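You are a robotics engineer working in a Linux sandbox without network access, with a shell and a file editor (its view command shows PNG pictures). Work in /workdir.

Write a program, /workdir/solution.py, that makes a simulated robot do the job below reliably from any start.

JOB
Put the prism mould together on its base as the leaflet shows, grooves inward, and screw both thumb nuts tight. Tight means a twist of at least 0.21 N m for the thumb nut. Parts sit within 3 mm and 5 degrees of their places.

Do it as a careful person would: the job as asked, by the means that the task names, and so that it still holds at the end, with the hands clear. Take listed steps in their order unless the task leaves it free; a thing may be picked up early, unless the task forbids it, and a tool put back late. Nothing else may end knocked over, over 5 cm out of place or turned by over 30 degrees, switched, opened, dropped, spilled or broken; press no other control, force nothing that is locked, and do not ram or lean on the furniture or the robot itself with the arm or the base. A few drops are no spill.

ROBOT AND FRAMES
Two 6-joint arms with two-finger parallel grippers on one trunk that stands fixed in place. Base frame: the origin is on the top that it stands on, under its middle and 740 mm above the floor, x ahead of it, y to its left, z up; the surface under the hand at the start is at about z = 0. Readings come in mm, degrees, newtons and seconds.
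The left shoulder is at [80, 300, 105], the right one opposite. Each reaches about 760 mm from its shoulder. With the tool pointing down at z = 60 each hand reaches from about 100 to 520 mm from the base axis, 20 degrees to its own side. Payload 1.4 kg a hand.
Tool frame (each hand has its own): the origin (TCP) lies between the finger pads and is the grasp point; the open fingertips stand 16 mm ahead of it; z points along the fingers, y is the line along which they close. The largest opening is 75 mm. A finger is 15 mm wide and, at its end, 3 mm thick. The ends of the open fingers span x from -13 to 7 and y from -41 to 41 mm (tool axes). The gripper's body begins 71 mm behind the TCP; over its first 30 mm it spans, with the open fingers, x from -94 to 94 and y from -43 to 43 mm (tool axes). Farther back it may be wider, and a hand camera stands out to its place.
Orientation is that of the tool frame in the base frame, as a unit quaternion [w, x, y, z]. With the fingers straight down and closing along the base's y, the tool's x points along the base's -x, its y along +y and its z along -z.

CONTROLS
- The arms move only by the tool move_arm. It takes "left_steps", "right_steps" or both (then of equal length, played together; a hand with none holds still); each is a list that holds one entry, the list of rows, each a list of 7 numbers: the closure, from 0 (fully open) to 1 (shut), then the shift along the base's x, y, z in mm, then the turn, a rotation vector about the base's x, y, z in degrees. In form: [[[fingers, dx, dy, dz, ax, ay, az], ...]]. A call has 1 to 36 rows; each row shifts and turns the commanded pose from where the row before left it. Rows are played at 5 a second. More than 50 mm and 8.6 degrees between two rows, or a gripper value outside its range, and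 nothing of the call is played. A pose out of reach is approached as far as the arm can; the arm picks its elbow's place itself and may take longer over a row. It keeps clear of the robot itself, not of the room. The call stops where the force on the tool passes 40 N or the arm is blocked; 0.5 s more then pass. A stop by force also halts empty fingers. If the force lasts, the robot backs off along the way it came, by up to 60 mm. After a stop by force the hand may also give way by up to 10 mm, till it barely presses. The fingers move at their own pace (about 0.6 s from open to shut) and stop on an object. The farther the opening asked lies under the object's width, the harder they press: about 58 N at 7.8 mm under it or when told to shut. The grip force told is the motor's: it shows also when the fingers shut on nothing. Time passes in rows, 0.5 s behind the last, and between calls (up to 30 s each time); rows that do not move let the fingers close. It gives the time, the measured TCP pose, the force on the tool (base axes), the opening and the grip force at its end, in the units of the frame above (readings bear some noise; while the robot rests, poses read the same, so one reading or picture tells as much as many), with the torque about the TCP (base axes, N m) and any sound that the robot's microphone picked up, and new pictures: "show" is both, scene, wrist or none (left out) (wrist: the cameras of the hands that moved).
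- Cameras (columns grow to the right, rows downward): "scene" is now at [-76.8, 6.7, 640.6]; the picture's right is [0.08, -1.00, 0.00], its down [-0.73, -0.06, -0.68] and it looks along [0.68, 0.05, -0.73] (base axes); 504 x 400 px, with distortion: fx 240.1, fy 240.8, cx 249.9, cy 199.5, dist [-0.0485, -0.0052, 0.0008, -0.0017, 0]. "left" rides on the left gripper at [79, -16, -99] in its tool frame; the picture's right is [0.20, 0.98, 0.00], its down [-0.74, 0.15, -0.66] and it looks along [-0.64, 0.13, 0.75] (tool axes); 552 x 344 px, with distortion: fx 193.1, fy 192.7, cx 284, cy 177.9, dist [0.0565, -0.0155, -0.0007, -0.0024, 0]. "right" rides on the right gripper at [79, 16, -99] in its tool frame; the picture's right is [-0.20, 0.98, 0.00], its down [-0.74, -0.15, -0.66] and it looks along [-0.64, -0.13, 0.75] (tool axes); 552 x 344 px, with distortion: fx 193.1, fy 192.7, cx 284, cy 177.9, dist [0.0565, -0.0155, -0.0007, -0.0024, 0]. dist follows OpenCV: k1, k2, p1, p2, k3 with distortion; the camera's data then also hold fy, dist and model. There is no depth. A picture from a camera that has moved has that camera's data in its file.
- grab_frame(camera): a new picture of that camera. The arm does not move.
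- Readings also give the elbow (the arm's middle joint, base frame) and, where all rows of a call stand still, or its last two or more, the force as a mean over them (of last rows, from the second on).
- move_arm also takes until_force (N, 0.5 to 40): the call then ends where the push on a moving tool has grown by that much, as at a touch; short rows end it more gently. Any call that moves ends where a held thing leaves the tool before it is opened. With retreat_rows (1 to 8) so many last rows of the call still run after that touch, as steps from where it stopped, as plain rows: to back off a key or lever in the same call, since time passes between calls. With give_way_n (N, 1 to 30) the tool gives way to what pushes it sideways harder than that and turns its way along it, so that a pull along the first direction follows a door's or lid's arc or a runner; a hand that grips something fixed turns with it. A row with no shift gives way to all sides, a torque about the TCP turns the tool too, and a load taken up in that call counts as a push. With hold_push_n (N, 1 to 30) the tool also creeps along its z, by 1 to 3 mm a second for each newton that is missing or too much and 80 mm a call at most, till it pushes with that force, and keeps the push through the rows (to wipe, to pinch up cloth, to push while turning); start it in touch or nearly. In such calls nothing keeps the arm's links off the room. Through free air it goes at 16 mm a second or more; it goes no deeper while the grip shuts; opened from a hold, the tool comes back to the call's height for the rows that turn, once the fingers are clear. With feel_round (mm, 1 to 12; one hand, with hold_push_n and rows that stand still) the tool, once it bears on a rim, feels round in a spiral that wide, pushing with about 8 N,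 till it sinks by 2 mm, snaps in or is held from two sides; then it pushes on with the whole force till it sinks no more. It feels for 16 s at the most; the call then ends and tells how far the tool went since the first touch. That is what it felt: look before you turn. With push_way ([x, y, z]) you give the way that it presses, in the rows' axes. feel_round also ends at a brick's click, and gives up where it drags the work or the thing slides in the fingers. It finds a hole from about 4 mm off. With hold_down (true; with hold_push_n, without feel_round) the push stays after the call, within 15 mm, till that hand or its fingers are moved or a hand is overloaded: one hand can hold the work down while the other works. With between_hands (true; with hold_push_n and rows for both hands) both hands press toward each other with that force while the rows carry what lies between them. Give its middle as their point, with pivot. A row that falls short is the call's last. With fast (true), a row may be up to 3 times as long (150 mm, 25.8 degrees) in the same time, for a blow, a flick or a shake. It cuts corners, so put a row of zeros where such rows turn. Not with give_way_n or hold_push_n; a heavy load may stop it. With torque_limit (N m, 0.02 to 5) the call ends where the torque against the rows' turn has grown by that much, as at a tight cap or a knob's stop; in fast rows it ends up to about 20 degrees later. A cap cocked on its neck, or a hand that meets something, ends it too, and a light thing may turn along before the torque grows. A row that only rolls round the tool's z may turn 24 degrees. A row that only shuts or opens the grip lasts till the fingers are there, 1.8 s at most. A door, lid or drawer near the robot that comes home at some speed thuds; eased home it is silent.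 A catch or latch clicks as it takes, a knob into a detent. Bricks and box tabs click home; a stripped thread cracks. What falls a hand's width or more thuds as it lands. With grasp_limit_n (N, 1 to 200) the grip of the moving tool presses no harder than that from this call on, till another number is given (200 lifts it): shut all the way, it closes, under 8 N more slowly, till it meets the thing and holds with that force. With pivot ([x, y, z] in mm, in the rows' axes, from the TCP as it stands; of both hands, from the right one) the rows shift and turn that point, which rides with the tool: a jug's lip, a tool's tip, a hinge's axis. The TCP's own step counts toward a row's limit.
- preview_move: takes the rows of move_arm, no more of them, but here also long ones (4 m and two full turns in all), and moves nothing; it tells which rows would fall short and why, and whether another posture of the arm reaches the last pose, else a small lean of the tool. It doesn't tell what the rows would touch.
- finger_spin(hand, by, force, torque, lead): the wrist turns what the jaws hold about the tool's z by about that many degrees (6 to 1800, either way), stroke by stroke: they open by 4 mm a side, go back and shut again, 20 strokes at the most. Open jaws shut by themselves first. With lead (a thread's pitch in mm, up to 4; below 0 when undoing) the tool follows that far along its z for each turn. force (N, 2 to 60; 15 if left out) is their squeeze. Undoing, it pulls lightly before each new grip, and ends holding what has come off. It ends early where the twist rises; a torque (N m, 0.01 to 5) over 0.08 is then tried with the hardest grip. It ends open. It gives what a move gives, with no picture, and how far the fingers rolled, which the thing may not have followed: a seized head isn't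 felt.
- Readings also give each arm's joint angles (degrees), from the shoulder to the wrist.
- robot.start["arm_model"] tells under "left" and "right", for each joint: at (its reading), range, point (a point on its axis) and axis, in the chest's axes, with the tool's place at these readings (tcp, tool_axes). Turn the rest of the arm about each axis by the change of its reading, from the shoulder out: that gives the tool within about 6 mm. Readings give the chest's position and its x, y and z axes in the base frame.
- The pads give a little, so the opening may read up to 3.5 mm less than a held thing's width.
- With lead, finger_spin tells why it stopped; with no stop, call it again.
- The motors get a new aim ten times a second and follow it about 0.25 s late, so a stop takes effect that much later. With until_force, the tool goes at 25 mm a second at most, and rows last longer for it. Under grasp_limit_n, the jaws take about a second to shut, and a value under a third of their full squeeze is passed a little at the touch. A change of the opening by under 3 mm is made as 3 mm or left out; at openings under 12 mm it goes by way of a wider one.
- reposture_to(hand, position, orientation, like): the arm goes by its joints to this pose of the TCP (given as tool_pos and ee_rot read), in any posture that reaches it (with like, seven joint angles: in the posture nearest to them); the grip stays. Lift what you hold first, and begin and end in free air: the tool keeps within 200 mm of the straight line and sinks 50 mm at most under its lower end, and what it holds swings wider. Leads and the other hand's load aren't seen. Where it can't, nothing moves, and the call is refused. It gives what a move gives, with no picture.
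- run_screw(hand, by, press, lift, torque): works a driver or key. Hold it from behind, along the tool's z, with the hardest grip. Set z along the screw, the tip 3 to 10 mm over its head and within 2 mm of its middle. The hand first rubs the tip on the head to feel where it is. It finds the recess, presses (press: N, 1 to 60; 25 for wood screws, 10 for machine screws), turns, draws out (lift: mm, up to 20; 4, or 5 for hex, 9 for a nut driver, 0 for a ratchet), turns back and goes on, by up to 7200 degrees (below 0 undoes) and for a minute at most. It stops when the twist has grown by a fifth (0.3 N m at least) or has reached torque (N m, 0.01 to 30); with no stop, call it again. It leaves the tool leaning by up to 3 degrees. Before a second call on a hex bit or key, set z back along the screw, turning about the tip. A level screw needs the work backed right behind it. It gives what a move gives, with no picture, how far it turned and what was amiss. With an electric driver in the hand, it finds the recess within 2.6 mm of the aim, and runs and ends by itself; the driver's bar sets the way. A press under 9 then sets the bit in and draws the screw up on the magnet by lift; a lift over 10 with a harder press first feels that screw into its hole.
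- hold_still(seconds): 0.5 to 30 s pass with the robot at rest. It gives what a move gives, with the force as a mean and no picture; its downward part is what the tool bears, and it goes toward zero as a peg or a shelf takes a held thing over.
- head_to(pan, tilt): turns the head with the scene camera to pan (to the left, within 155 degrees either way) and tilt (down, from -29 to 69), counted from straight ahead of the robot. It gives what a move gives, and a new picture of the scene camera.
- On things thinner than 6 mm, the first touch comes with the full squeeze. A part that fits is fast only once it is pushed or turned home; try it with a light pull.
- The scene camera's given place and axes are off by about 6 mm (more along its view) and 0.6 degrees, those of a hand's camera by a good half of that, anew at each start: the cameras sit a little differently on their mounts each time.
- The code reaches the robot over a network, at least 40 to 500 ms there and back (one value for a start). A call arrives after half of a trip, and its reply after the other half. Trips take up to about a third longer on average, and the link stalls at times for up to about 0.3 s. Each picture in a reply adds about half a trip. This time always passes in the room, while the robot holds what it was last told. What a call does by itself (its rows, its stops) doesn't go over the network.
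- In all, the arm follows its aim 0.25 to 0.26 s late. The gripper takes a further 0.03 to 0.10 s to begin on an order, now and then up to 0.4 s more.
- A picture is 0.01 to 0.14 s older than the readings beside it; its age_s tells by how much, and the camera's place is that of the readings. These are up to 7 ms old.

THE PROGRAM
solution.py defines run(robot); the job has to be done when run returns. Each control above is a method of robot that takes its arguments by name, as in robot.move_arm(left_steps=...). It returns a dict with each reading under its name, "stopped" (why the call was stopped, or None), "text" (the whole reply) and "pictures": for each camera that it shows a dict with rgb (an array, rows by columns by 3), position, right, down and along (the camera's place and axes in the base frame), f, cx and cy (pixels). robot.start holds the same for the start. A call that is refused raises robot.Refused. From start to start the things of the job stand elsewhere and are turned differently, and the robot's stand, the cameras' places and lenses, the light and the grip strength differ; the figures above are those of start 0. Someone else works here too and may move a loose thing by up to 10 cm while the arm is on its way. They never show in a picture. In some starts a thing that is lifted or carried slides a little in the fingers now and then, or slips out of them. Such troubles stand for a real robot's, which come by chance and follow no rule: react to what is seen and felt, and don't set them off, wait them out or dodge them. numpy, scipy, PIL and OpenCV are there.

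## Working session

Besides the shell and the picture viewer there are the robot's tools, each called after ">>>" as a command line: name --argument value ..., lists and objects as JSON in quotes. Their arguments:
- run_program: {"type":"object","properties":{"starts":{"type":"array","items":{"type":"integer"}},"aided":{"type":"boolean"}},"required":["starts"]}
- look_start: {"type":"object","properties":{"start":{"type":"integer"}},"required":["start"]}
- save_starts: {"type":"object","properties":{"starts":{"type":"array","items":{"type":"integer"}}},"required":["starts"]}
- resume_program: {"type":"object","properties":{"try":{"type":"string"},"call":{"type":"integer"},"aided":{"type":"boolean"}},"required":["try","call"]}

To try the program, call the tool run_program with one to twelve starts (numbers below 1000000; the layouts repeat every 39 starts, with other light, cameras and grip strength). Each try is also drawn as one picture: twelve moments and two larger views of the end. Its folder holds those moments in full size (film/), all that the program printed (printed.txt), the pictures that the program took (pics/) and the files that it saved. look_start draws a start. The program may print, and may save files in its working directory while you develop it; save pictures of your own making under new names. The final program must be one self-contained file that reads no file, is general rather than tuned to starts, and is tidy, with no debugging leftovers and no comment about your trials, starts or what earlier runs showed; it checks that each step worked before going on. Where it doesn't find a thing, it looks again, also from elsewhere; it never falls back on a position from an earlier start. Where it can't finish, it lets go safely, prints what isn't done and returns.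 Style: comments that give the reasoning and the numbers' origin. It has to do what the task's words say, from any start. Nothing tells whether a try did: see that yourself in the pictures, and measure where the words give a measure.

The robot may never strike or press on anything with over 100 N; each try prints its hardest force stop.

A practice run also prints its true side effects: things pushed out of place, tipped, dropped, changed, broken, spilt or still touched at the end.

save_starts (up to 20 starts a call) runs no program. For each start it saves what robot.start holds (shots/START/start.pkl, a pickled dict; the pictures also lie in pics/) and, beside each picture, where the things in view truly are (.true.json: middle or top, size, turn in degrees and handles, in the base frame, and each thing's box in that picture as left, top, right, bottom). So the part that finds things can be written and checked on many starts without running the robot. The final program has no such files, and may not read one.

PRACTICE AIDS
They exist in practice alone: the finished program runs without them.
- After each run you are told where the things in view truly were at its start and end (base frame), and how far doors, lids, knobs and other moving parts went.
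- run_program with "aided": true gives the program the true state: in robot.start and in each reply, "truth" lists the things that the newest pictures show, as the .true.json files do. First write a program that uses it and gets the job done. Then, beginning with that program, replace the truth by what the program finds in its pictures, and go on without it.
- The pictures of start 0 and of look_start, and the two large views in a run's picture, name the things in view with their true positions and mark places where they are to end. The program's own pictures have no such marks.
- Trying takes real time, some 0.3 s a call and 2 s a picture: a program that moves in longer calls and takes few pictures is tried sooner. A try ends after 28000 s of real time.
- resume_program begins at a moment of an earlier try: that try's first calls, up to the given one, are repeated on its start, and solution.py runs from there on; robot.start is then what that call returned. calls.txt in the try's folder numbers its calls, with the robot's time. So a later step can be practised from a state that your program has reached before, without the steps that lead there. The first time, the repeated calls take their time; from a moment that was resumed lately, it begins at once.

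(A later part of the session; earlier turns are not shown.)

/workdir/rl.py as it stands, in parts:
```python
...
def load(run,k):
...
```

```bash
cd /workdir; cat > t29.py <<'E'
import pickle,sys,re,numpy as np
for run in sys.argv[1:]:
    L=pickle.load(open(f'runs/{run}/log.pkl','rb')); txt=open(f'runs/{run}/dev.txt').read()
    c=int(re.findall(r'CALL (\d+)',txt)[-1]); last={}; out=[]
    for i,(k,kw,r) in enumerate(L):
        if i<c-12 or not r.get('truth'): continue
        b=[t for t in r['truth'] if 'base' in t['name']]
        for t in r['truth']:
            if 'nut' in t['name'] and t['centre'][2]>80:
                s='L' if t['centre'][1]>80 else 'R'
                v=(t['yaw'],t['foot_top_z'][0])
                if last.get(s)!=v: out.append(f'{i}{s}:{v[0]:.0f}/{v[1]:.0f}'); last[s]=v
            if 'hopper' in t['name'] and 'tray' not in t['name']:
                v=tuple(t['foot_top_z'])
                if last.get('h')!=v: out.append(f'h{v}'); last['h']=v
    print(run,' '.join(out))
E
python t29.py 020_start39 020_start40 020_start41 020_start42 020_start43 020_start44 020_start45 020_start46; grep -B11 "TIGHT left" runs/020_start39/dev.txt | tail -11; grep -B12 "TIGHT left" runs/020_start43/dev.txt | tail -12;  grep -B22 "TIGHT left" runs/020_start39/dev.txt | head -22
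```

```text
020_start39 h(50.0, 78.0) 530R:120/83 530L:15/83 531L:151/83 532L:150/83 536L:90/82 548L:92/82 549L:89/82 550L:86/82 551L:82/82 552L:78/82 553L:74/82 554L:70/82 555L:67/82 556L:63/82 557L:60/82 558L:55/82 559L:52/82 560L:48/82 561L:45/82 562L:41/82 563L:37/82 564L:33/82 565L:30/82 566L:26/82 567L:23/82 568L:18/82 569L:15/82 570L:11/82 h(50.0, 79.0) 571L:7/82 572L:4/82 573L:0/82 574L:-4/82 575L:-7/82 576L:-10/82 577L:-14/82 578L:-15/82 579L:-17/82 580L:-18/82 581L:-21/82 582L:-22/82 583L:-23/82 584L:-24/82 585L:-26/82 586L:-27/82 587L:-28/82 588L:-29/82 589L:-30/82 590L:-31/82 591L:-32/82 592L:-33/82 593L:-34/82 594L:-35/82 596L:-36/82 597L:-37/82 599L:-38/82 607L:-39/82 609L:-40/82 619R:119/83 620R:115/83 621R:111/83 622R:108/83 623R:104/83 624R:100/83 625R:96/83 626R:93/83 627R:89/83 628R:85/83 629R:82/83 630R:78/83 631R:74/83 632R:70/83 633R:67/83 634R:64/83 635R:60/83 636R:56/83 637R:53/83 638R:49/83 639R:45/83 640R:42/83 641R:38/83 642R:35/83 643R:31/83 644R:27/83 645R:24/83 646R:20/83 647R:16/83 648R:13/83 649R:9/83 650R:5/83 651R:2/83 652R:-2/83 653R:-3/83 h(50.0, 78.0) 654R:-7/83 655R:-10/82 656R:-14/82 657R:-17/82 658R:-19/82 661R:-23/82 662R:-26/82 663R:-27/82 664R:-30/82 665R:-34/82 666R:-38/82 667R:-41/82 668R:-45/82 669R:-49/82 670R:-50/82 671R:-52/82 672R:-53/82 673R:-57/82 674R:-60/82 675R:-63/82 676R:-68/82 677R:-72/82 678R:-74/82 679R:-77/82 680R:-80/82 682R:-82/82 683R:-84/82 685R:-89/82 686R:-92/82 687R:-93/82 688R:-94/82 689R:-98/82 690R:-99/82 693R:-98/82 696R:-100/82 697R:-102/82 698R:-104/82 699R:-106/82 700R:-107/82 701R:-108/82 702R:-109/82 703R:-111/82 705R:-115/82 706R:-116/82 707R:-118/82 708R:-119/82 709R:-121/82 711R:-123/82 713R:-125/82 714R:-126/82 715R:-127/82 716R:-128/82 717R:-129/82 718R:-133/82 719R:-135/82 721R:-137/82 723R:-138/82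 724R:-139/82 725R:-140/82
020_start40 h(50.0, 78.0) 452R:-45/83 452L:-112/84 455L:23/83 459L:24/83 460L:159/82 461L:158/82 469L:166/82 471L:163/82 472L:159/82 473L:155/82 474L:151/82 475L:147/82 476L:144/82 477L:140/82 478L:136/82 479L:132/82 480L:129/82 481L:125/82 482L:121/82 483L:118/82 484L:114/82 485L:110/82 486L:106/82 487L:102/82 488L:99/82 489L:95/82 490L:91/82 491L:87/82 492L:84/82 493L:80/82 494L:76/82 495L:72/82 496L:68/82 497L:65/82 498L:61/82 499L:57/82 500L:54/82 501L:50/82 502L:46/82 503L:42/82 h(50.0, 79.0) 504L:39/82 505L:35/82 506L:31/82 507L:27/82 508L:24/82 509L:20/82 510L:17/82 511L:13/82 512L:12/82 513L:11/82 514L:9/82 515L:8/82 516L:7/82 517L:6/82 518L:5/82 519L:4/82 520L:3/82 521L:2/82 522L:1/82 523L:0/82 524L:-1/82 525L:-3/82 526L:-4/82 527L:-5/82 528L:-6/82 538R:-42/83 539R:-46/83 540R:-49/83 541R:-53/83 542R:-56/83 543R:-61/83 544R:-64/83 545R:-68/83 546R:-71/83 547R:-75/83 548R:-78/83 549R:-82/83 550R:-86/83 551R:-90/83 552R:-93/83 553R:-97/83 554R:-101/83 555R:-105/83 556R:-108/83 557R:-111/83 558R:-115/83 559R:-119/83 560R:-123/83 561R:-127/83 562R:-130/83 563R:-134/83 564R:-138/83 565R:-141/83 566R:-145/83 567R:-149/83 568R:-152/83 569R:-156/83 570R:-160/83 571R:-163/83 572R:-167/83 573R:-171/83 h(50.0, 78.0) 574R:-175/83 575R:-176/83 576R:-180/82 577R:177/82 578R:173/82 579R:169/82 580R:166/82 581R:162/82 582R:158/82 583R:154/82 584R:151/82 585R:149/82 586R:146/82 587R:142/82 588R:141/82 589R:140/82 590R:138/82 591R:137/82 592R:134/82 593R:129/82 594R:126/82 595R:122/82 596R:119/82 597R:117/82 598R:114/82 599R:109/82 601R:108/82 602R:107/82 603R:105/82 604R:103/82 606R:102/82 607R:100/82 608R:98/82 610R:97/82 611R:95/82 612R:94/82 613R:92/82 615R:90/82 616R:89/82 623R:87/82 624R:86/82 625R:85/82 626R:81/82 627R:80/82 628R:79/82 629R:77/82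 630R:76/82 631R:75/82 632R:74/82 633R:73/82 634R:72/82 635R:70/82 636R:69/82 637R:68/82 638R:67/82 639R:65/82 640R:64/82 641R:63/82 642R:62/82 643R:60/82 645R:58/82 646R:57/82 647R:56/82 648R:55/82 649R:54/82 650R:52/82 652R:53/82
020_start41 h(50.0, 78.0) 517R:0/83 517L:50/85 519L:171/84 520L:170/84 525L:-69/83 526L:-70/83 536L:-73/83 537L:-77/83 538L:-80/83 539L:-84/83 540L:-87/83 541L:-91/83 542L:-95/83 543L:-98/83 544L:-101/83 545L:-105/83 546L:-109/83 547L:-112/83 548L:-111/83 549L:-115/83 550L:-118/83 551L:-122/83 552L:-125/83 553L:-129/83 554L:-132/83 555L:-136/83 556L:-140/83 557L:-144/83 558L:-147/83 559L:-151/83 560L:-155/83 561L:-158/83 562L:-162/83 563L:-166/83 564L:-170/83 565L:-173/83 566L:-177/83 567L:179/83 568L:176/83 569L:172/83 570L:168/83 571L:164/82 572L:161/82 573L:157/82 574L:153/82 575L:149/82 576L:146/82 577L:142/82 578L:139/82 579L:135/82 580L:131/82 581L:128/82 582L:124/82 583L:120/82 584L:116/82 585L:112/82 586L:109/82 587L:105/82 588L:101/82 589L:98/82 590L:94/82 591L:91/82 592L:86/82 593L:83/82 594L:79/82 595L:75/82 596L:71/82 597L:67/82 598L:64/82 599L:60/82 604L:61/82 605L:62/82 606L:58/82 607L:54/82 608L:51/82 609L:47/82 610L:43/82 611L:40/82 612L:36/82 613L:33/82 614L:29/82 615L:26/82 616L:23/82 617L:22/82 620L:19/82 621L:16/82 622L:12/82 623L:11/82 624L:10/82 625L:9/82 626L:8/82 627L:7/82 628L:6/82 629L:5/82 630L:4/82 631L:3/82 632L:2/82 633L:1/82 634L:0/82 635L:-2/82 645R:1/83 647R:-1/83 648R:-5/83 649R:-8/82 650R:-12/82 651R:-16/82 652R:-19/82 653R:-23/82 654R:-26/82 655R:-31/82 656R:-34/82 657R:-38/82 658R:-42/82 659R:-45/82 660R:-49/82 661R:-52/82 662R:-56/82 663R:-60/82 664R:-64/82 665R:-68/82 666R:-72/82 667R:-75/82 668R:-79/82 669R:-82/82 670R:-86/82 671R:-90/82 672R:-94/82 673R:-97/82 674R:-101/82 675R:-105/82 676R:-109/82 677R:-112/82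 678R:-116/82 679R:-120/82 680R:-123/82 681R:-127/82 682R:-130/82 683R:-131/82 684R:-133/82 686R:-135/82 687R:-136/82 688R:-137/82 689R:-138/82 690R:-139/82 691R:-140/82 692R:-141/82 693R:-143/82 694R:-144/82 695R:-145/82 696R:-146/82 697R:-147/82 698R:-148/82 699R:-150/82 701R:-151/82 702R:-152/82 703R:-153/82
020_start42 h(50.0, 78.0) 470R:121/83 470L:-120/84 472L:16/83 473L:15/83 478L:147/82 488L:144/82 489L:141/82 490L:137/82 491L:133/82 492L:130/82 493L:126/82 494L:122/82 495L:119/82 496L:115/82 497L:111/82 498L:107/82 499L:103/82 500L:100/82 501L:96/82 502L:92/82 503L:89/82 504L:85/82 505L:82/82 506L:78/82 507L:74/82 508L:71/82 509L:67/82 510L:64/82 511L:60/82 512L:56/82 513L:52/82 514L:48/82 515L:45/82 h(50.0, 79.0) 516L:42/82 517L:38/82 518L:37/82 519L:36/82 520L:34/82 521L:33/82 523L:34/82 524L:33/82 525L:30/82 527L:28/82 528L:27/82 529L:26/82 530L:25/82 531L:24/82 532L:23/82 533L:22/82 534L:21/82 535L:20/82 536L:19/82 547R:120/83 548R:116/83 h(50.0, 78.0) 549R:113/83 550R:109/83 551R:105/83 552R:101/82 553R:98/82 554R:94/82 555R:90/82 556R:86/82 557R:83/82 558R:79/82 559R:75/82 560R:72/82 561R:68/82 562R:64/82 563R:60/82 564R:57/82 565R:53/82 566R:49/82 567R:45/82 568R:42/82 569R:38/82 570R:34/82 571R:30/82 572R:27/82 573R:23/82 574R:19/82 575R:15/82 576R:11/82 577R:8/82 578R:4/82 579R:0/82 580R:-4/82 581R:-7/82 582R:-11/82 583R:-14/82 584R:-16/82 585R:-19/82 586R:-20/82 587R:-22/82 588R:-23/82 589R:-24/82 590R:-25/82 591R:-26/82 592R:-27/82 593R:-28/82 594R:-29/82 595R:-31/82 597R:-33/82 598R:-34/82 599R:-35/82 600R:-36/82 601R:-37/82 602R:-38/82 603R:-39/82
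020_start43 h(50.0, 78.0) 525R:-73/83 525L:-129/84 527L:-4/83 528L:-5/83 533L:-148/83 534L:-149/83 544L:-151/83 545L:-155/83 546L:-160/83 547L:-170/83 548L:-174/82 549L:-177/82 550L:179/82 551L:175/82 552L:171/82 553L:167/82 554L:163/82 555L:159/82 556L:156/82 557L:152/82 558L:149/82 559L:145/82 560L:141/82 561L:137/82 562L:134/82 563L:130/82 564L:126/82 565L:122/82 566L:118/82 567L:115/82 568L:111/82 569L:107/82 570L:103/82 571L:100/82 572L:96/82 573L:92/82 574L:88/82 575L:84/82 576L:81/82 577L:77/82 578L:73/82 579L:70/82 580L:66/82 581L:62/82 582L:58/82 583L:55/82 h(50.0, 79.0) 584L:51/82 585L:47/82 586L:43/82 587L:39/82 588L:35/82 589L:32/82 590L:29/82 591L:26/82 592L:22/82 593L:20/82 595L:16/82 596L:15/82 597L:14/82 598L:13/82 599L:11/82 600L:10/82 602L:8/82 603L:7/82 604L:6/82 605L:4/82 606L:3/82 607L:2/82 609L:0/82 619R:-71/83 620R:-74/83 621R:-78/83 622R:-81/83 623R:-85/83 624R:-89/83 625R:-93/83 626R:-96/83 627R:-100/83 628R:-104/83 629R:-107/83 630R:-112/83 631R:-115/83 632R:-119/83 633R:-122/83 634R:-126/83 635R:-130/83 636R:-133/83 637R:-137/83 638R:-141/83 639R:-145/83 640R:-149/83 641R:-152/83 642R:-156/83 643R:-160/83 644R:-163/83 645R:-167/83 646R:-171/83 647R:-175/83 648R:-178/83 649R:178/83 650R:174/83 651R:171/83 652R:167/83 653R:163/83 654R:159/83 655R:156/83 656R:152/83 657R:148/83 658R:145/83 659R:141/83 660R:137/83 661R:133/83 h(50.0, 78.0) 662R:130/83 663R:126/82 664R:122/82 665R:118/82 666R:115/82 667R:111/82 668R:108/82 669R:104/82 670R:102/82 671R:99/82 672R:95/82 673R:91/82 674R:90/82 675R:87/82 676R:84/82 677R:82/82 678R:77/82 679R:73/82 681R:69/82 682R:65/82 683R:62/82 684R:58/82 691R:56/82 692R:52/82 693R:50/82 694R:49/82 695R:46/82 696R:42/82 697R:41/82 698R:37/82 699R:35/82 700R:34/82 701R:33/82 702R:32/82 703R:31/82 704R:29/82 705R:28/82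 706R:26/82 707R:25/82 708R:24/82 709R:22/82 710R:19/82 711R:18/82 712R:16/82 713R:15/82 714R:14/82 715R:12/82 716R:11/82 717R:10/82 718R:9/82 719R:7/82 721R:5/82 722R:3/82 724R:1/82 725R:0/82 726R:-1/82 727R:-3/82 729R:-4/82 730R:-5/82
020_start44 h(50.0, 78.0) 517R:150/83 517L:159/84 519L:-81/83 520L:-82/83 525L:102/82 526L:101/82 534L:102/82 535L:98/82 536L:94/82 537L:91/82 538L:87/82 539L:84/82 540L:80/82 541L:76/82 542L:72/82 543L:69/82 544L:66/82 545L:62/82 546L:59/82 547L:55/82 548L:52/82 549L:48/82 550L:45/82 551L:42/82 552L:38/82 553L:35/82 h(50.0, 79.0) 554L:31/82 556L:29/82 557L:26/82 558L:23/82 559L:19/82 560L:16/82 561L:14/82 562L:11/82 563L:10/82 564L:9/82 565L:8/82 566L:7/82 567L:6/82 568L:4/82 569L:3/82 571L:1/82 572L:0/82 573L:-1/82 574L:-2/82 575L:-3/82 576L:-4/82 577L:-5/82 578L:-6/82 579L:-7/82 580L:-8/82 581L:-9/82 582L:-10/82 583L:-11/82 592R:149/83 593R:145/83 594R:141/83 595R:137/83 596R:133/83 597R:130/83 598R:125/83 599R:121/83 600R:117/83 601R:114/83 602R:110/83 h(50.0, 78.0) 603R:106/83 604R:102/83 605R:99/83 606R:95/82 607R:90/82 608R:87/82 609R:83/82 610R:79/82 611R:75/82 612R:71/82 613R:67/82 614R:64/82 615R:59/82 616R:56/82 617R:52/82 618R:48/82 619R:44/82 620R:40/82 621R:36/82 622R:32/82 623R:29/82 624R:25/82 625R:21/82 626R:17/82 627R:13/82 628R:9/82 629R:6/82 630R:2/82 631R:-2/82 632R:-6/82 633R:-10/82 634R:-13/82 635R:-17/82 636R:-19/82 637R:-22/82 638R:-26/82 640R:-28/82 641R:-29/82 642R:-31/82 643R:-32/82
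020_start45 h(50.0, 78.0) 492R:-180/83 492L:7/83 498L:-44/83 499L:-45/83 512L:-50/83 513L:-53/83 514L:-57/83 515L:-61/83 516L:-64/83 517L:-68/83 518L:-72/83 519L:-76/83 520L:-79/83 521L:-84/83 522L:-87/83 523L:-91/83 524L:-95/83 525L:-98/83 526L:-102/83 527L:-106/83 528L:-109/83 529L:-113/83 530L:-117/83 531L:-120/83 532L:-124/83 533L:-128/83 534L:-131/83 535L:-135/83 536L:-139/83 537L:-142/83 538L:-146/83 539L:-150/83 540L:-153/83 541L:-157/83 542L:-161/83 543L:-164/83 544L:-168/83 545L:-172/83 546L:-175/83 547L:-179/83 548L:177/83 549L:174/82 550L:170/82 551L:166/82 552L:163/82 553L:159/82 554L:154/82 555L:151/82 556L:148/82 557L:144/82 558L:140/82 559L:136/82 560L:133/82 561L:129/82 562L:126/82 563L:121/82 564L:117/82 565L:114/82 566L:110/82 567L:107/82 568L:103/82 569L:99/82 570L:95/82 571L:92/82 572L:88/82 573L:84/82 574L:80/82 579L:81/82 580L:78/82 581L:74/82 582L:71/82 583L:67/82 584L:63/82 585L:59/82 586L:56/82 587L:52/82 588L:48/82 589L:45/82 590L:41/82 591L:37/82 592L:34/82 593L:30/82 594L:27/82 595L:23/82 596L:22/82 597L:21/82 598L:20/82 599L:19/82 600L:18/82 601L:17/82 602L:15/82 604L:14/82 605L:13/82 606L:12/82 607L:10/82 608L:9/82 609L:8/82 611L:7/82 612L:6/82 613L:5/82 623R:178/82 624R:175/82 625R:170/82 626R:167/82 626L:6/82 627R:163/82 628R:160/82 629R:156/82 630R:152/82 631R:149/82 632R:145/82 633R:141/82 634R:138/82 635R:133/82 636R:130/82 637R:126/82 638R:123/82 639R:119/82 640R:115/82 641R:112/82 642R:108/82 643R:104/82 644R:100/82 645R:97/82 646R:93/82 647R:89/82 648R:85/82 649R:81/82 650R:78/82 651R:74/82 652R:71/82 653R:67/82 654R:66/82 655R:62/82 656R:61/82 657R:60/82 658R:58/82 659R:57/82 660R:56/82 661R:55/82 662R:54/82 663R:53/82 664R:52/82 665R:51/82 666R:49/82 667R:48/82 668R:47/82 669R:46/82 670R:45/82 671R:44/82 672R:42/82 673R:41/82 674R:40/82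 675R:39/82 676R:38/82
020_start46 h(50.0, 78.0) 472R:153/83 472L:-131/84 475L:-10/83 479L:-11/83 480L:107/82 481L:106/82 490L:105/82 491L:102/82 492L:98/82 493L:95/82 494L:90/82 495L:87/82 496L:83/82 497L:80/82 498L:76/82 499L:72/82 500L:69/82 501L:65/82 502L:62/82 503L:58/82 504L:54/82 505L:50/82 506L:48/82 507L:45/82 508L:41/82 509L:38/82 510L:34/82 h(50.0, 79.0) 511L:31/82 512L:29/82 513L:31/82 514L:29/82 515L:25/82 516L:22/82 517L:18/82 518L:15/82 519L:14/82 520L:12/82 521L:11/82 522L:10/82 524L:8/82 525L:7/82 526L:6/82 527L:5/82 528L:4/82 529L:3/82 530L:2/82 531L:1/82 532L:0/82 533L:-2/82 534L:-3/82 535L:-4/82 536L:-5/82 537L:-6/82 550R:146/83 551R:143/83 552R:140/83 553R:136/83 554R:132/83 555R:129/83 556R:125/83 557R:120/83 h(50.0, 78.0) 558R:117/83 559R:113/83 560R:110/82 561R:106/82 562R:102/82 563R:98/82 564R:95/82 565R:91/82 566R:87/82 567R:84/82 568R:80/82 569R:76/82 570R:72/82 571R:68/82 572R:65/82 573R:61/82 574R:57/82 575R:54/82 576R:50/82 577R:46/82 578R:42/82 579R:38/82 580R:35/82 581R:31/82 582R:27/82 583R:24/82 584R:20/82 585R:16/82 586R:13/82 587R:11/82 588R:7/82 589R:6/82 590R:5/82 591R:1/82 592R:-2/82 593R:-4/82 594R:-7/82 595R:-8/82 596R:-9/82 597R:-11/82 598R:-12/82 599R:-13/82 600R:-14/82 601R:-15/82 602R:-16/82 603R:-18/82 605R:-19/82
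    twist -0.71 [ 0.18  1.15 -1.95  0.54  0.98 -4.43] 105.5 26.7
    twist 0.03 [ 0.33 -0.93  0.53  0.37 -0.94  0.11] 105.6 26.7
    twist 0.27 [ 0.18 -0.98  0.59  2.09  0.79  1.82] 102.7 26.4
    twist 0.17 [-0.49 -1.22 -1.72  1.94 -1.02  1.89] 101.5 26.3
    twist 0.13 [ 0.03 -1.1   0.65  2.    0.1   1.66] 99.9 26.3
    twist 0.0 [ 0.22 -1.22  0.78  1.88  1.11  1.58] 96.0 25.7
    twist 0.07 [-0.62 -1.05  0.56  2.02  1.28  1.22] 91.8 25.1
    twist 0.34 [-0.59 -0.89  0.37  2.44  1.48  2.54] 89.5 24.8
    twist 0.42 [-0.57 -1.12 -1.91  2.38  1.52  3.39] 89.2 24.8
    twist 0.54 [-0.61 -1.3  -1.62  2.25  1.47  4.11] 88.8 24.8
TIGHT left 16.34724301836536
    twist 0.34 [ 1.21 -0.46  0.59  1.39 -0.24  2.82] 111.1 26.8
    twist 0.3 [ 0.97 -0.54  0.73  1.3   0.46  2.89] 109.9 26.8
    twist 0.3 [ 0.24 -0.48  0.68  1.3  -0.65  2.53] 108.2 26.8
    twist 0.24 [ 0.27 -0.39  0.56  1.36 -0.55  2.06] 106.4 26.8
    twist 0.14 [ 0.68 -0.07  0.19  1.66 -0.35  1.74] 104.7 26.5
    twist 0.1 [ 0.95 -0.5   0.73  1.16 -0.33  1.73] 100.9 26.3
    twist -0.06 [ 0.23 -0.22  0.34  1.37  0.01  0.57] 95.8 25.7
    twist -0.04 [ 0.16 -0.21  0.32  1.35  1.32  0.52] 92.0 25.2
    twist 0.19 [ 0.16 -0.47  0.61  1.31  1.32  1.91] 89.8 25.0
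    twist 0.32 [ 0.16 -0.43  0.56  1.44  1.39  2.39] 89.1 24.7
    twist 0.48 [ 0.15 -0.34  0.46  1.64  1.42  3.  ] 88.5 24.7
TIGHT left 23.280236360672475
    twist 0.3 [-0.64  1.13  1.09  0.66 -1.22  2.93] -4.4 26.8
    twist 0.29 [-0.6   1.15  1.07  1.36 -1.12  2.98] -5.4 26.8
    twist 0.33 [-0.66  1.17  1.05  0.65  0.75  3.02] -6.5 26.8
    twist 0.33 [-0.65  1.26  0.95  1.43 -1.18  3.08] -7.5 26.8
    twist 0.4 [-0.65  1.12 -1.18  1.22 -0.16  3.34] -8.3 26.8
    twist 0.4 [-0.69  1.14  1.08 -0.09 -0.15  3.37] -9.3 26.8
    twist 0.42 [-0.7   1.18  1.02  0.67  0.76  3.26] -10.5 26.8
    twist 0.37 [-0.72  1.23 -0.24  1.41 -1.24  3.43] -11.5 26.8
    twist 0.35 [-0.6   1.27 -1.44  1.41 -1.16  3.18] -12.8 26.8
    twist 0.38 [-0.58  1.23 -1.38  1.32  0.84  3.25] -13.8 26.7
    twist 0.34 [-0.65  1.21 -1.37  0.03 -1.22  3.1 ] -15.1 26.7
    twist 0.27 [-0.6   1.3  -1.43  1.38 -1.19  2.97] -16.3 26.7
    twist 0.26 [-0.53  1.   -1.12  1.06 -0.18  2.55] -17.9 26.7
    twist 0.19 [-0.37  1.07  1.1  -0.25 -1.01  2.46] -19.1 26.5
    twist 0.16 [-0.48  1.14  1.   -0.17  0.69  1.94] -20.8 26.3
    twist 0.12 [-0.39  1.2  -1.37 -0.1  -1.16  1.86] -22.0 26.3
    twist 0.01 [-0.28  1.35 -1.56  1.35  0.76  1.35] -25.8 25.7
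    twist 0.04 [-0.2   1.4  -1.63  1.28 -1.13  1.66] -28.8 25.1
    twist 0.27 [-0.34  1.43 -1.71  0.41  0.73  2.92] -30.7 24.8
    twist 0.34 [-0.36  1.53 -1.84 -0.14 -1.22  3.34] -31.3 24.8
    twist 0.43 [-0.41  1.46 -1.79 -0.28 -0.18  3.74] -32.0 24.8
    twist 0.47 [-0.46  1.43 -1.76 -0.3  -1.28  4.03] -32.8 24.8
```

```bash
cd /workdir; ls; wc -l src/*.py; cat build.sh; cat devrun.py; cat sm.sh
```

```text
__pycache__
build.sh
collect.py
dev.py
devrun.py
ds.py
dv.py
ef.py
ev.py
exp.py
kin.py
main.py
mock.py
mock2.py
mods.py
off.py
old
ov.py
pics
probe.py
rl.py
runs
sh.py
shots
sm.sh
solution.py
src
start0
t1.py
t10.py
t11.py
t12.py
t2.py
t20.py
t21.py
t22.py
t23.py
t24.py
t25.py
t26.py
t27.py
t28.py
t29.py
t3.py
t4.py
t5.py
t6.py
t7.py
t8.py
t9.py
tl.py
v
z.py
   79 src/a_geometry.py
  199 src/b_shapes.py
  344 src/c_vision.py
   90 src/ca_search.py
  296 src/d_arm.py
  542 src/f_job.py
 1550 total
cd /workdir/src && cat $(LC_ALL=C ls *.py) > /workdir/main.py
"""dev wrapper: logging, truth"""
import main, pickle, time, traceback, re, os, copy, sys, io, builtins
from main import *
from dv import *
LOG=[None]; OUT=[]
def log(*a):
    s=' '.join(map(str,a)); LOG[0].write(s+'\n'); LOG[0].flush()
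    if re.match('Trouble|Not done|Traceback',s): builtins.print('c%d'%JOB[0].robot.n,s[:150] if s[:5]!='Trace' else s[-500:])
main.print=log
class Rec:
    def __init__(s,r): s._r=r; s.start=r.start; s.Refused=r.Refused; s.n=0; s.truth=r.start.get('truth'); s.t=0; s.log=[]
    def __getattr__(s,k):
        f=getattr(s._r,k)
        def g(**kw):
            r=f(**kw); s.n+=1; s.t=r.get('t',s.t)
            if r.get('truth'): s.truth=r['truth']
            s.log.append((k,kw,{a:b for a,b in r.items() if a!='pictures'}))
            t=[l for l in r['text'].split('\n') if not re.match(r'(t:|left_|right_|chest|head|left joints|right joints|picture|truth|stops so far)',l)]
            if t and k!='grab_frame': log('   TEXT',s.n,k,str(t)[:400])
            return r
        return g
N=[0]; JOB=[None]
class P(pickle.Pickler):
    def persistent_id(s,o):
        if isinstance(o,Rec): return 'robot'
        if isinstance(o,Shape):
            for k,v in SHAPES.items():
                if v is o: return k
        if isinstance(o,dict) and 'rgb' in o and 'along' in o: return 'none'
class U(pickle.Unpickler):
    robot=None
    def persistent_load(s,k): return s.robot if k=='robot' else SHAPES.get(k)
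def snapshot(job):
    f=io.BytesIO(); P(f).dump(job); return f.getvalue()
def restore(b,robot=None):
    u=U(io.BytesIO(b)); u.robot=robot; return u.load()
_correct=View.correct
def correct(self,groups,*a,**k):
    job=JOB[0]; wanted=[t for g in groups for t in g]
    if job is None: return _correct(self,groups,*a,**k)
    n=N[0]; N[0]+=1; arm=self.camera.parent; ix=lambda t: job.parts.index(t) if t in job.parts else -1
    pickle.dump(dict(job=snapshot(job),arm=arm and arm.name,ids=[[ix(t) for t in g] for g in groups],jolts={ix(t):j for t,j in dict((a and a[0]) or {}).items()},rgb=cv2.imencode('.png',self.rgb)[1],focal=self.focal,centre=self.centre,dist=self.dist,call=job.robot.n,truth=job.robot.truth),open('looks/%03d.pkl'%n,'wb'))
    pre=self.camera.pose; f=_correct(self,groups,*a,**k); d=step_between(pre,self.camera.pose)
    if wanted:
        self.last=lastfit(self,wanted); cv2.imwrite('looks/%03d.jpg'%n,draw(self,2)[...,::-1],[1,90])
    log('    [%d c%d t%.0f %s] %s | %s'%(n,job.robot.n,job.robot.t,arm.name[0] if arm else 's',d.round(1),' '.join('%s%d:%.2f'%(t.kind[0].upper() if t.parent is arm else t.kind[0],t.marks,t.match) for t in wanted if t.marks>9)))
    return f
View.correct=correct
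_persist=Job.persist; K=[0]
def persist(self,action):
    pickle.dump(dict(job=snapshot(self),call=self.robot.n),open('looks/step_%d.pkl'%K[0],'wb')); log('CALL',self.robot.n,'t',self.robot.t,'step',K[0]); K[0]+=1
    _persist(self,action)
    log('   truth',[t for t in truth_things(self.robot.truth or []) if t[0]=='base' or abs(t[2]-60)<150])
Job.persist=persist
def go(robot,body=None,resume=None):
    os.makedirs('looks',exist_ok=True); r=Rec(robot); t0=time.time(); LOG[0]=open('dev.txt','w')
    try:
        if resume:
            d=pickle.load(open(resume,'rb')); job=restore(d['job'],r); r.n=d['call']
        else: job=Job(r)
        JOB[0]=job; (body or Job.assemble)(job)
    except Exception: log(traceback.format_exc())
    pickle.dump(r.log,open('log.pkl','wb'))
    log('real s',time.time()-t0,'cpu',time.process_time())
for d in runs/$1_start*; do f=$d/dev.txt; echo "== $d entered: $(awk '/^STEP/{if(n)printf "%s%d ",k,n; n=0; k=substr($2,3,1)} /entered/{n++} END{printf "%s%d",k,n}' $f) | $(tail -1 $f | cut -c1-40)"; grep -B1 TIGHT $f | grep -v '^--' | awk '/twist/{t=$2} /TIGHT/{printf "%s %d:%s  ",$2,$3,t} END{print ""}'; grep -n "Trouble\|Not done\|Traceback\|jolt" $f | cut -c1-110; done
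```

```bash
cd /workdir; cat src/a_geometry.py src/b_shapes.py
```

```text
"""Assembles the prism mould: end plates, walls, hopper, collars, thumb nuts (the leaflet's order).

The parts fit with about 1.5 mm of lead-in, while the arms' readings are off by several
millimetres and degrees. So one Kalman filter holds the errors of both arms and cameras and the
pose of every part, and each picture corrects it by matching the parts' edges. All moves are
planned in that corrected frame. Units are mm and degrees throughout.
"""
import itertools
from collections import namedtuple
from functools import partial

import cv2
import numpy as np
from scipy.spatial import ConvexHull
from scipy.spatial.transform import Rotation

RAD = np.pi / 180
inv = np.linalg.inv
norm = np.linalg.norm


class Trouble(Exception):
    """A step has not worked; the message says what was seen or felt."""


# ---------------------------------------------------------------------------- rigid motions

def turn(vector):
    """Rotation matrix (or a stack of them) of a rotation vector in degrees."""
    return Rotation.from_rotvec(np.array(vector, float), degrees=True).as_matrix()


def turn_vector(matrix):
    return Rotation.from_matrix(matrix).as_rotvec(degrees=True)


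def pose(position=(0, 0, 0), rotation=np.eye(3)):
    T = np.eye(4)
    T[:3, :3], T[:3, 3] = rotation, position
    return T


def upright(x=0.0, y=0.0, z=0.0, yaw=0.0):
    return pose((x, y, z), turn((0, 0, yaw)))


def yaw_of(T):
    return np.arctan2(T[1, 0], T[0, 0]) / RAD


def carry(T, points):
    return np.asarray(points) @ T[:3, :3].T + T[:3, 3]


def nudge(T, step):
    """T shifted by step[:3] and turned about its own origin by step[3:], in its parent's axes."""
    return pose(T[:3, 3] + step[:3], turn(step[3:]) @ T[:3, :3])


def step_between(A, B):
    """The step for which nudge(A, step) is B."""
    return np.r_[B[:3, 3] - A[:3, 3], turn_vector(B[:3, :3] @ A[:3, :3].T)]


def lifted(T, height):
    return upright(z=height) @ T


def twist_map(origin, axes=np.eye(3)):
    """Maps a small step about `origin`, in `axes`, to the same motion about the world's origin."""
    return np.block([[axes, np.cross(origin, axes.T).T * RAD], [np.zeros((3, 3)), axes]])


def corners(xs, ys, zs):
    return np.array(list(itertools.product(xs, ys, zs)), float)


FINGERS_DOWN = pose(rotation=np.diag([-1.0, 1.0, -1.0]))


# ---------------------------------------------------------------------------- the parts' shapes
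# Sizes were measured by fitting these edges to hand-camera pictures. Each part's origin is the
# middle of its underside.

BASE_SIZE = 107.5, 135.0        # half its length and width
BASE_TOP = 10.0         # thickness of the base plate
FENCE_TOP = 20.0        # top of the holders that take the end plates
WALL_HEIGHT = 40.0      # of walls and end plates alike
STUD_Y, STUD_TOP = 118.0, 102.0
PLATE_Y = 86.0          # middle of the holders' slots
GROOVES = (-75.0, -25.0, 25.0, 75.0)
HOPPER_HEIGHT, EAR_HEIGHT = 28.0, 8.0
COLLAR_HEIGHT, NUT_HEIGHT = 24.0, 16.0
THREAD, PITCH = 8.0, 1.25       # a nut slides down the stud's plain tip and has this far left to be screwed
TRAY_FLOOR = 4.0

# How a picture changes across an edge, going into the part: (brighter, greener, bluer).
ANY, BRIGHTER, DARKER = (0, 0, 0), (1, 0, 0), (-1, 0, 0)
LESS_GREEN, BLUER = (0, -1, 0), (0, 0, 1)
UP, NONE = (0, 0, 1), (0, 0, 0)


class Shape:
    """A part as points along its visible edges, and as boxes that hide what lies behind them."""
    SPACING = 2.0

    def __init__(self, slack):
        self._rows, self.boxes = [], []
        self.slack = slack      # how far its edges may seem off, as their chamfers catch the light

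    def line(self, a, b, change=ANY, inward=NONE, face=NONE, radius=0.0):
        """An edge seen only from the side of `face`; with a radius, a cylinder's outline."""
        a, b = np.array(a, float), np.array(b, float)
        n = max(1, int(round(norm(b - a) / self.SPACING)))
        edge = self._rows[-1][-1] + 1 if self._rows else 0
        for u in (np.arange(n) + 0.5) / n:
            self._rows.append([*(a + u * (b - a)), *((b - a) / n), *inward, *face, *change, radius, edge])

    def rim(self, points, z, change, skip=()):
        """The edges of a level face that lies to the left of the closed chain `points`."""
        points = np.c_[points, np.full(len(points), z)]
        for i, (a, b) in enumerate(zip(points, np.roll(points, -1, 0))):
            if i not in skip:
                self.line(a, b, change, np.cross(UP, b - a) / norm(b - a), UP)

    def rectangle(self, xs, ys, z, change, hole=False, skip=()):
        (x0, x1), (y0, y1) = sorted(xs), sorted(ys)
        self.rim([(x0, y0), (x1, y0), (x1, y1), (x0, y1)][::-1 if hole else 1], z, change, skip)

    def circle(self, y, z, radius, change, hole=False, sides=12, skip=()):
        angles = np.arange(sides) * 2 * np.pi / sides * (-1 if hole else 1)
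        radius *= 2 / (1 + np.cos(np.pi / sides))       # the chords straddle the circle
        self.rim(np.c_[radius * np.cos(angles), y + radius * np.sin(angles)], z, change, skip)

    def foot(self, x, y, z=0.0):
        """The lower edges of a block with half sizes x and y."""
        for s in (1, -1):
            self.line((-x, s * y, z), (x, s * y, z), face=(0, s, 0))
            self.line((s * x, -y, z), (s * x, y, z), face=(s, 0, 0))

    def cylinder(self, y, z0, z1, radius):
        for r in (radius, -radius):
            self.line((0, y, z0), (0, y, z1), radius=r)

    def solid(self, xs, ys, zs):
        self.boxes.append(np.sort(np.array([xs, ys, zs], float).T, 0))

    def finish(self, period=180):
        """`period` is the turn after which it looks the same from above."""
        rows, self.period = np.array(self._rows), period
        self.point, self.along, self.inward, self.face, self.change = np.split(rows[:, :15], 5, 1)
        self.radius, self.edge = rows[:, 15], rows[:, 16].astype(int)
        self.boxes = np.array(self.boxes).reshape(-1, 2, 3)
        self.top = np.flatnonzero(self.point[:, 2] == self.point[0, 2])      # the rim of the face drawn first
        return self


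def base_shape():
    s = Shape(0.2)
    s.rectangle((-107.1, 107.1), (-134.3, 134.3), BASE_TOP, LESS_GREEN)
    s.solid((-107.5, 107.5), (-135, 135), (0, BASE_TOP))
    for v in (1, -1):
        s.cylinder(v * STUD_Y, 12, 74, 4.0)
        s.cylinder(v * STUD_Y, 84, 100.5, 3.85)
        s.circle(v * STUD_Y, 102.4, 3.0, ANY, sides=8)
        s.solid((-2.8, 2.8), (v * STUD_Y - 2.8, v * STUD_Y + 2.8), (BASE_TOP, STUD_TOP))
        for u in (1, -1):       # a holder: inner fence, outer fence, end stop
            s.rectangle((u * 83.6, u * 103.2), (v * 73.55, v * 78.15), FENCE_TOP, BRIGHTER)
            s.rectangle((u * 70.1, u * 103.2), (v * 94.0, v * 98.5), FENCE_TOP, BRIGHTER)
            s.rectangle((u * 96.9, u * 101.6), (v * 79.5, v * 93), FENCE_TOP, BRIGHTER, skip=(0, 2))
            for x, ys in ((84, (73, 79)), (70.5, (93, 99.5)), (96, (79, 93))):
                s.solid((u * x, u * 103.5), (v * ys[0], v * ys[1]), (BASE_TOP, FENCE_TOP))
    return s.finish()


def plate_shape():
    """The grooves are on the -y side, 11 wide and 4 deep, and flare out at the top."""
    s = Shape(0.22)
    top = [(94.8, 5.85), (-94.8, 5.85), (-94.8, -6)]
    for x in GROOVES:
        top += [(x - 6.8, -6), (x - 6.8, -1.75), (x + 6.8, -1.75), (x + 6.8, -6)]
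    s.rim(top + [(94.8, -6)], WALL_HEIGHT, BRIGHTER, skip=range(3, 19, 2))
    for x, u in itertools.product(GROOVES, (1, -1)):    # a flare that faces the camera is as bright as the top
        for half, z, face in ((6.9, WALL_HEIGHT, u), (5.5, WALL_HEIGHT - 1.6, -u)):
            s.line((x + u * half, -6, z), (x + u * half, -2, z), BRIGHTER, (u, 0, 0), (face, 0, 0))
    s.solid((-95, 95), (-2, 6), (0, WALL_HEIGHT))
    s.line((-95, 6, 0), (95, 6, 0), face=(0, 1, 0))
    lands = np.r_[-95, np.add.outer(GROOVES, (-5.4, 5.4)).ravel(), 95].reshape(-1, 2)
    for x0, x1 in lands:
        s.solid((x0, x1), (-6, 0), (0, WALL_HEIGHT - 2.5))
        s.line((x0, -6, 0), (x1, -6, 0), face=(0, -1, 0))
        for x in (x0, x1):
            s.line((x, -6, 2), (x, -6, 36), face=(0, -1, 0))
    for x in (-95, 95):
        s.line((x, 6, 2), (x, 6, 38), face=(0, 1, 0))
    return s.finish()


def wall_shape():
    s = Shape(0.35)
    s.rectangle((-82.7, 82.7), (-4.25, 4.25), WALL_HEIGHT, BRIGHTER)
    s.foot(83.5, 5)
    for x, y, _ in corners((-83.5, 83.5), (-5, 5), [0]):
        s.line((x, y, 2), (x, y, 38))
    s.solid((-83.5, 83.5), (-5, 5), (0, WALL_HEIGHT))
    return s.finish()


def hopper_shape():
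    """A frame of 5 mm walls with two dividers along y, and an ear for each stud."""
    s = Shape(0.12)
    s.rectangle((-75, 75), (-85, 85), HOPPER_HEIGHT, BLUER)
    for xs in ((-70, -27.5), (-22.5, 22.5), (27.5, 70)):
        s.rectangle(xs, (-80, 80), HOPPER_HEIGHT, BLUER, hole=True)
    for v in (1, -1):
        s.solid((v * 70, v * 75), (-85, 85), (0, HOPPER_HEIGHT))
        s.solid((v * 22.5, v * 27.5), (-85, 85), (0, HOPPER_HEIGHT))
        s.solid((-75, 75), (v * 80, v * 85), (0, HOPPER_HEIGHT))
        s.solid((-13, 13), (v * 85, v * 130), (0, EAR_HEIGHT))
        s.circle(v * STUD_Y, EAR_HEIGHT, 4.65, BLUER, hole=True, sides=10)
        s.circle(v * STUD_Y, EAR_HEIGHT, 14, BLUER, skip=range(7, 11) if v > 0 else range(1, 5))
        s.line((v * 75, -85, 0), (v * 75, 85, 0), BLUER, (0, 0, 1), (v, 0, 0))
        for u in (1, -1):
            s.line((u * 13, v * 86, EAR_HEIGHT), (u * 13, v * 110, EAR_HEIGHT), BLUER, (-u, 0, 0), UP)
            s.line((u * 13, v * 85, 0), (u * 75, v * 85, 0), BLUER, (0, 0, 1), (0, v, 0))
    return s.finish()


def ring_shape(radius, bore, height, hub=0.0):
    """A collar, or a nut, whose wide head stands on a hub that can't be seen from above."""
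    s = Shape(0.15)
    s.circle(0, height, radius, BRIGHTER, sides=16)
    s.circle(0, height, bore, BRIGHTER, hole=True, sides=10)
    if not hub:
        s.cylinder(0, 1, height - 1, radius)
    for a in np.arange(16) * 22.5:
        out, side, up = turn((0, 0, a)).T
        s.line(radius * (0.99 * out - 0.2 * side) + hub * up, radius * (0.99 * out + 0.2 * side) + hub * up, face=out)
    for a in (25 * RAD, 45 * RAD, 65 * RAD):
        x, y = radius * np.cos(a), radius * np.sin(a)
        s.solid((-x, x), (-y, y), (hub, height))
    return s.finish(1)


SHAPES = {'base': base_shape(), 'plate': plate_shape(), 'wall': wall_shape(), 'hopper': hopper_shape(),
          'collar': ring_shape(11.0, 4.55, COLLAR_HEIGHT), 'nut': ring_shape(13.8, 4.2, NUT_HEIGHT, 5.15)}

# A finger is a wedge. In tool axes, with y counted outward from its pad: the chain of its outer
# front edge from the tip back, and the edge of the pad that lies away from the camera.
FINGER_FRONT = np.array([(6.35, 3.03, 13.42), (6.63, 7.5, -12.37), (6.8, 24.98, -54.55), (6.35, 25.22, -61.87)])
FINGER_BACK = np.array([(-8.18, -0.34, 11.34), (-56.4, 2.63, -42.4)])
FINGER_TIP = np.array([8.17, -0.31, 14.53])
FULL_OPENING = 75.0


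def finger_shape(camera_side):
    """The outline of the fully open fingers; it shows the filter where the camera sits."""
    s = Shape(0.0)
    for v in (1, -1):
        tip, *front, back0, back1 = (np.vstack([FINGER_TIP, FINGER_FRONT, FINGER_BACK])
                                     + (0, FULL_OPENING / 2, 0)) * (1, v, 1)
        for a, b in list(zip(front, front[1:]))[:3 if v == camera_side else 2]:
            s.line(a + 0.1 * (b - a), a + 0.87 * (b - a), DARKER, (0, -v, 0))
        s.line(back0 + 0.05 * (back1 - back0), back0 + 0.7 * (back1 - back0), DARKER, (0, v, 0))
        s.line(tip, front[0], DARKER, (0, 0, -1))
    return s.finish()


def gripper_pieces(opening):
    """Convex pieces that enclose the fingers, their carriages and the gripper's body."""
    w = opening / 2
    pieces = [corners((-94, -6), (-45, 45), (-70, -95)), corners((-70, 7), (-w - 26, w + 26), (-61, -72))]
    for v in (1, -1):
        tip, knee, shoulder, root = (corners((7, back), (v * w, v * (w + thick)), [z]) for back, thick, z in
                                     ((-8, 3, 16), (-29, 7.5, -12), (-66, 25, -54), (-70, 25, -62)))
        pieces += [np.vstack([tip, knee]), np.vstack([knee, shoulder, root])]
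    return pieces
```

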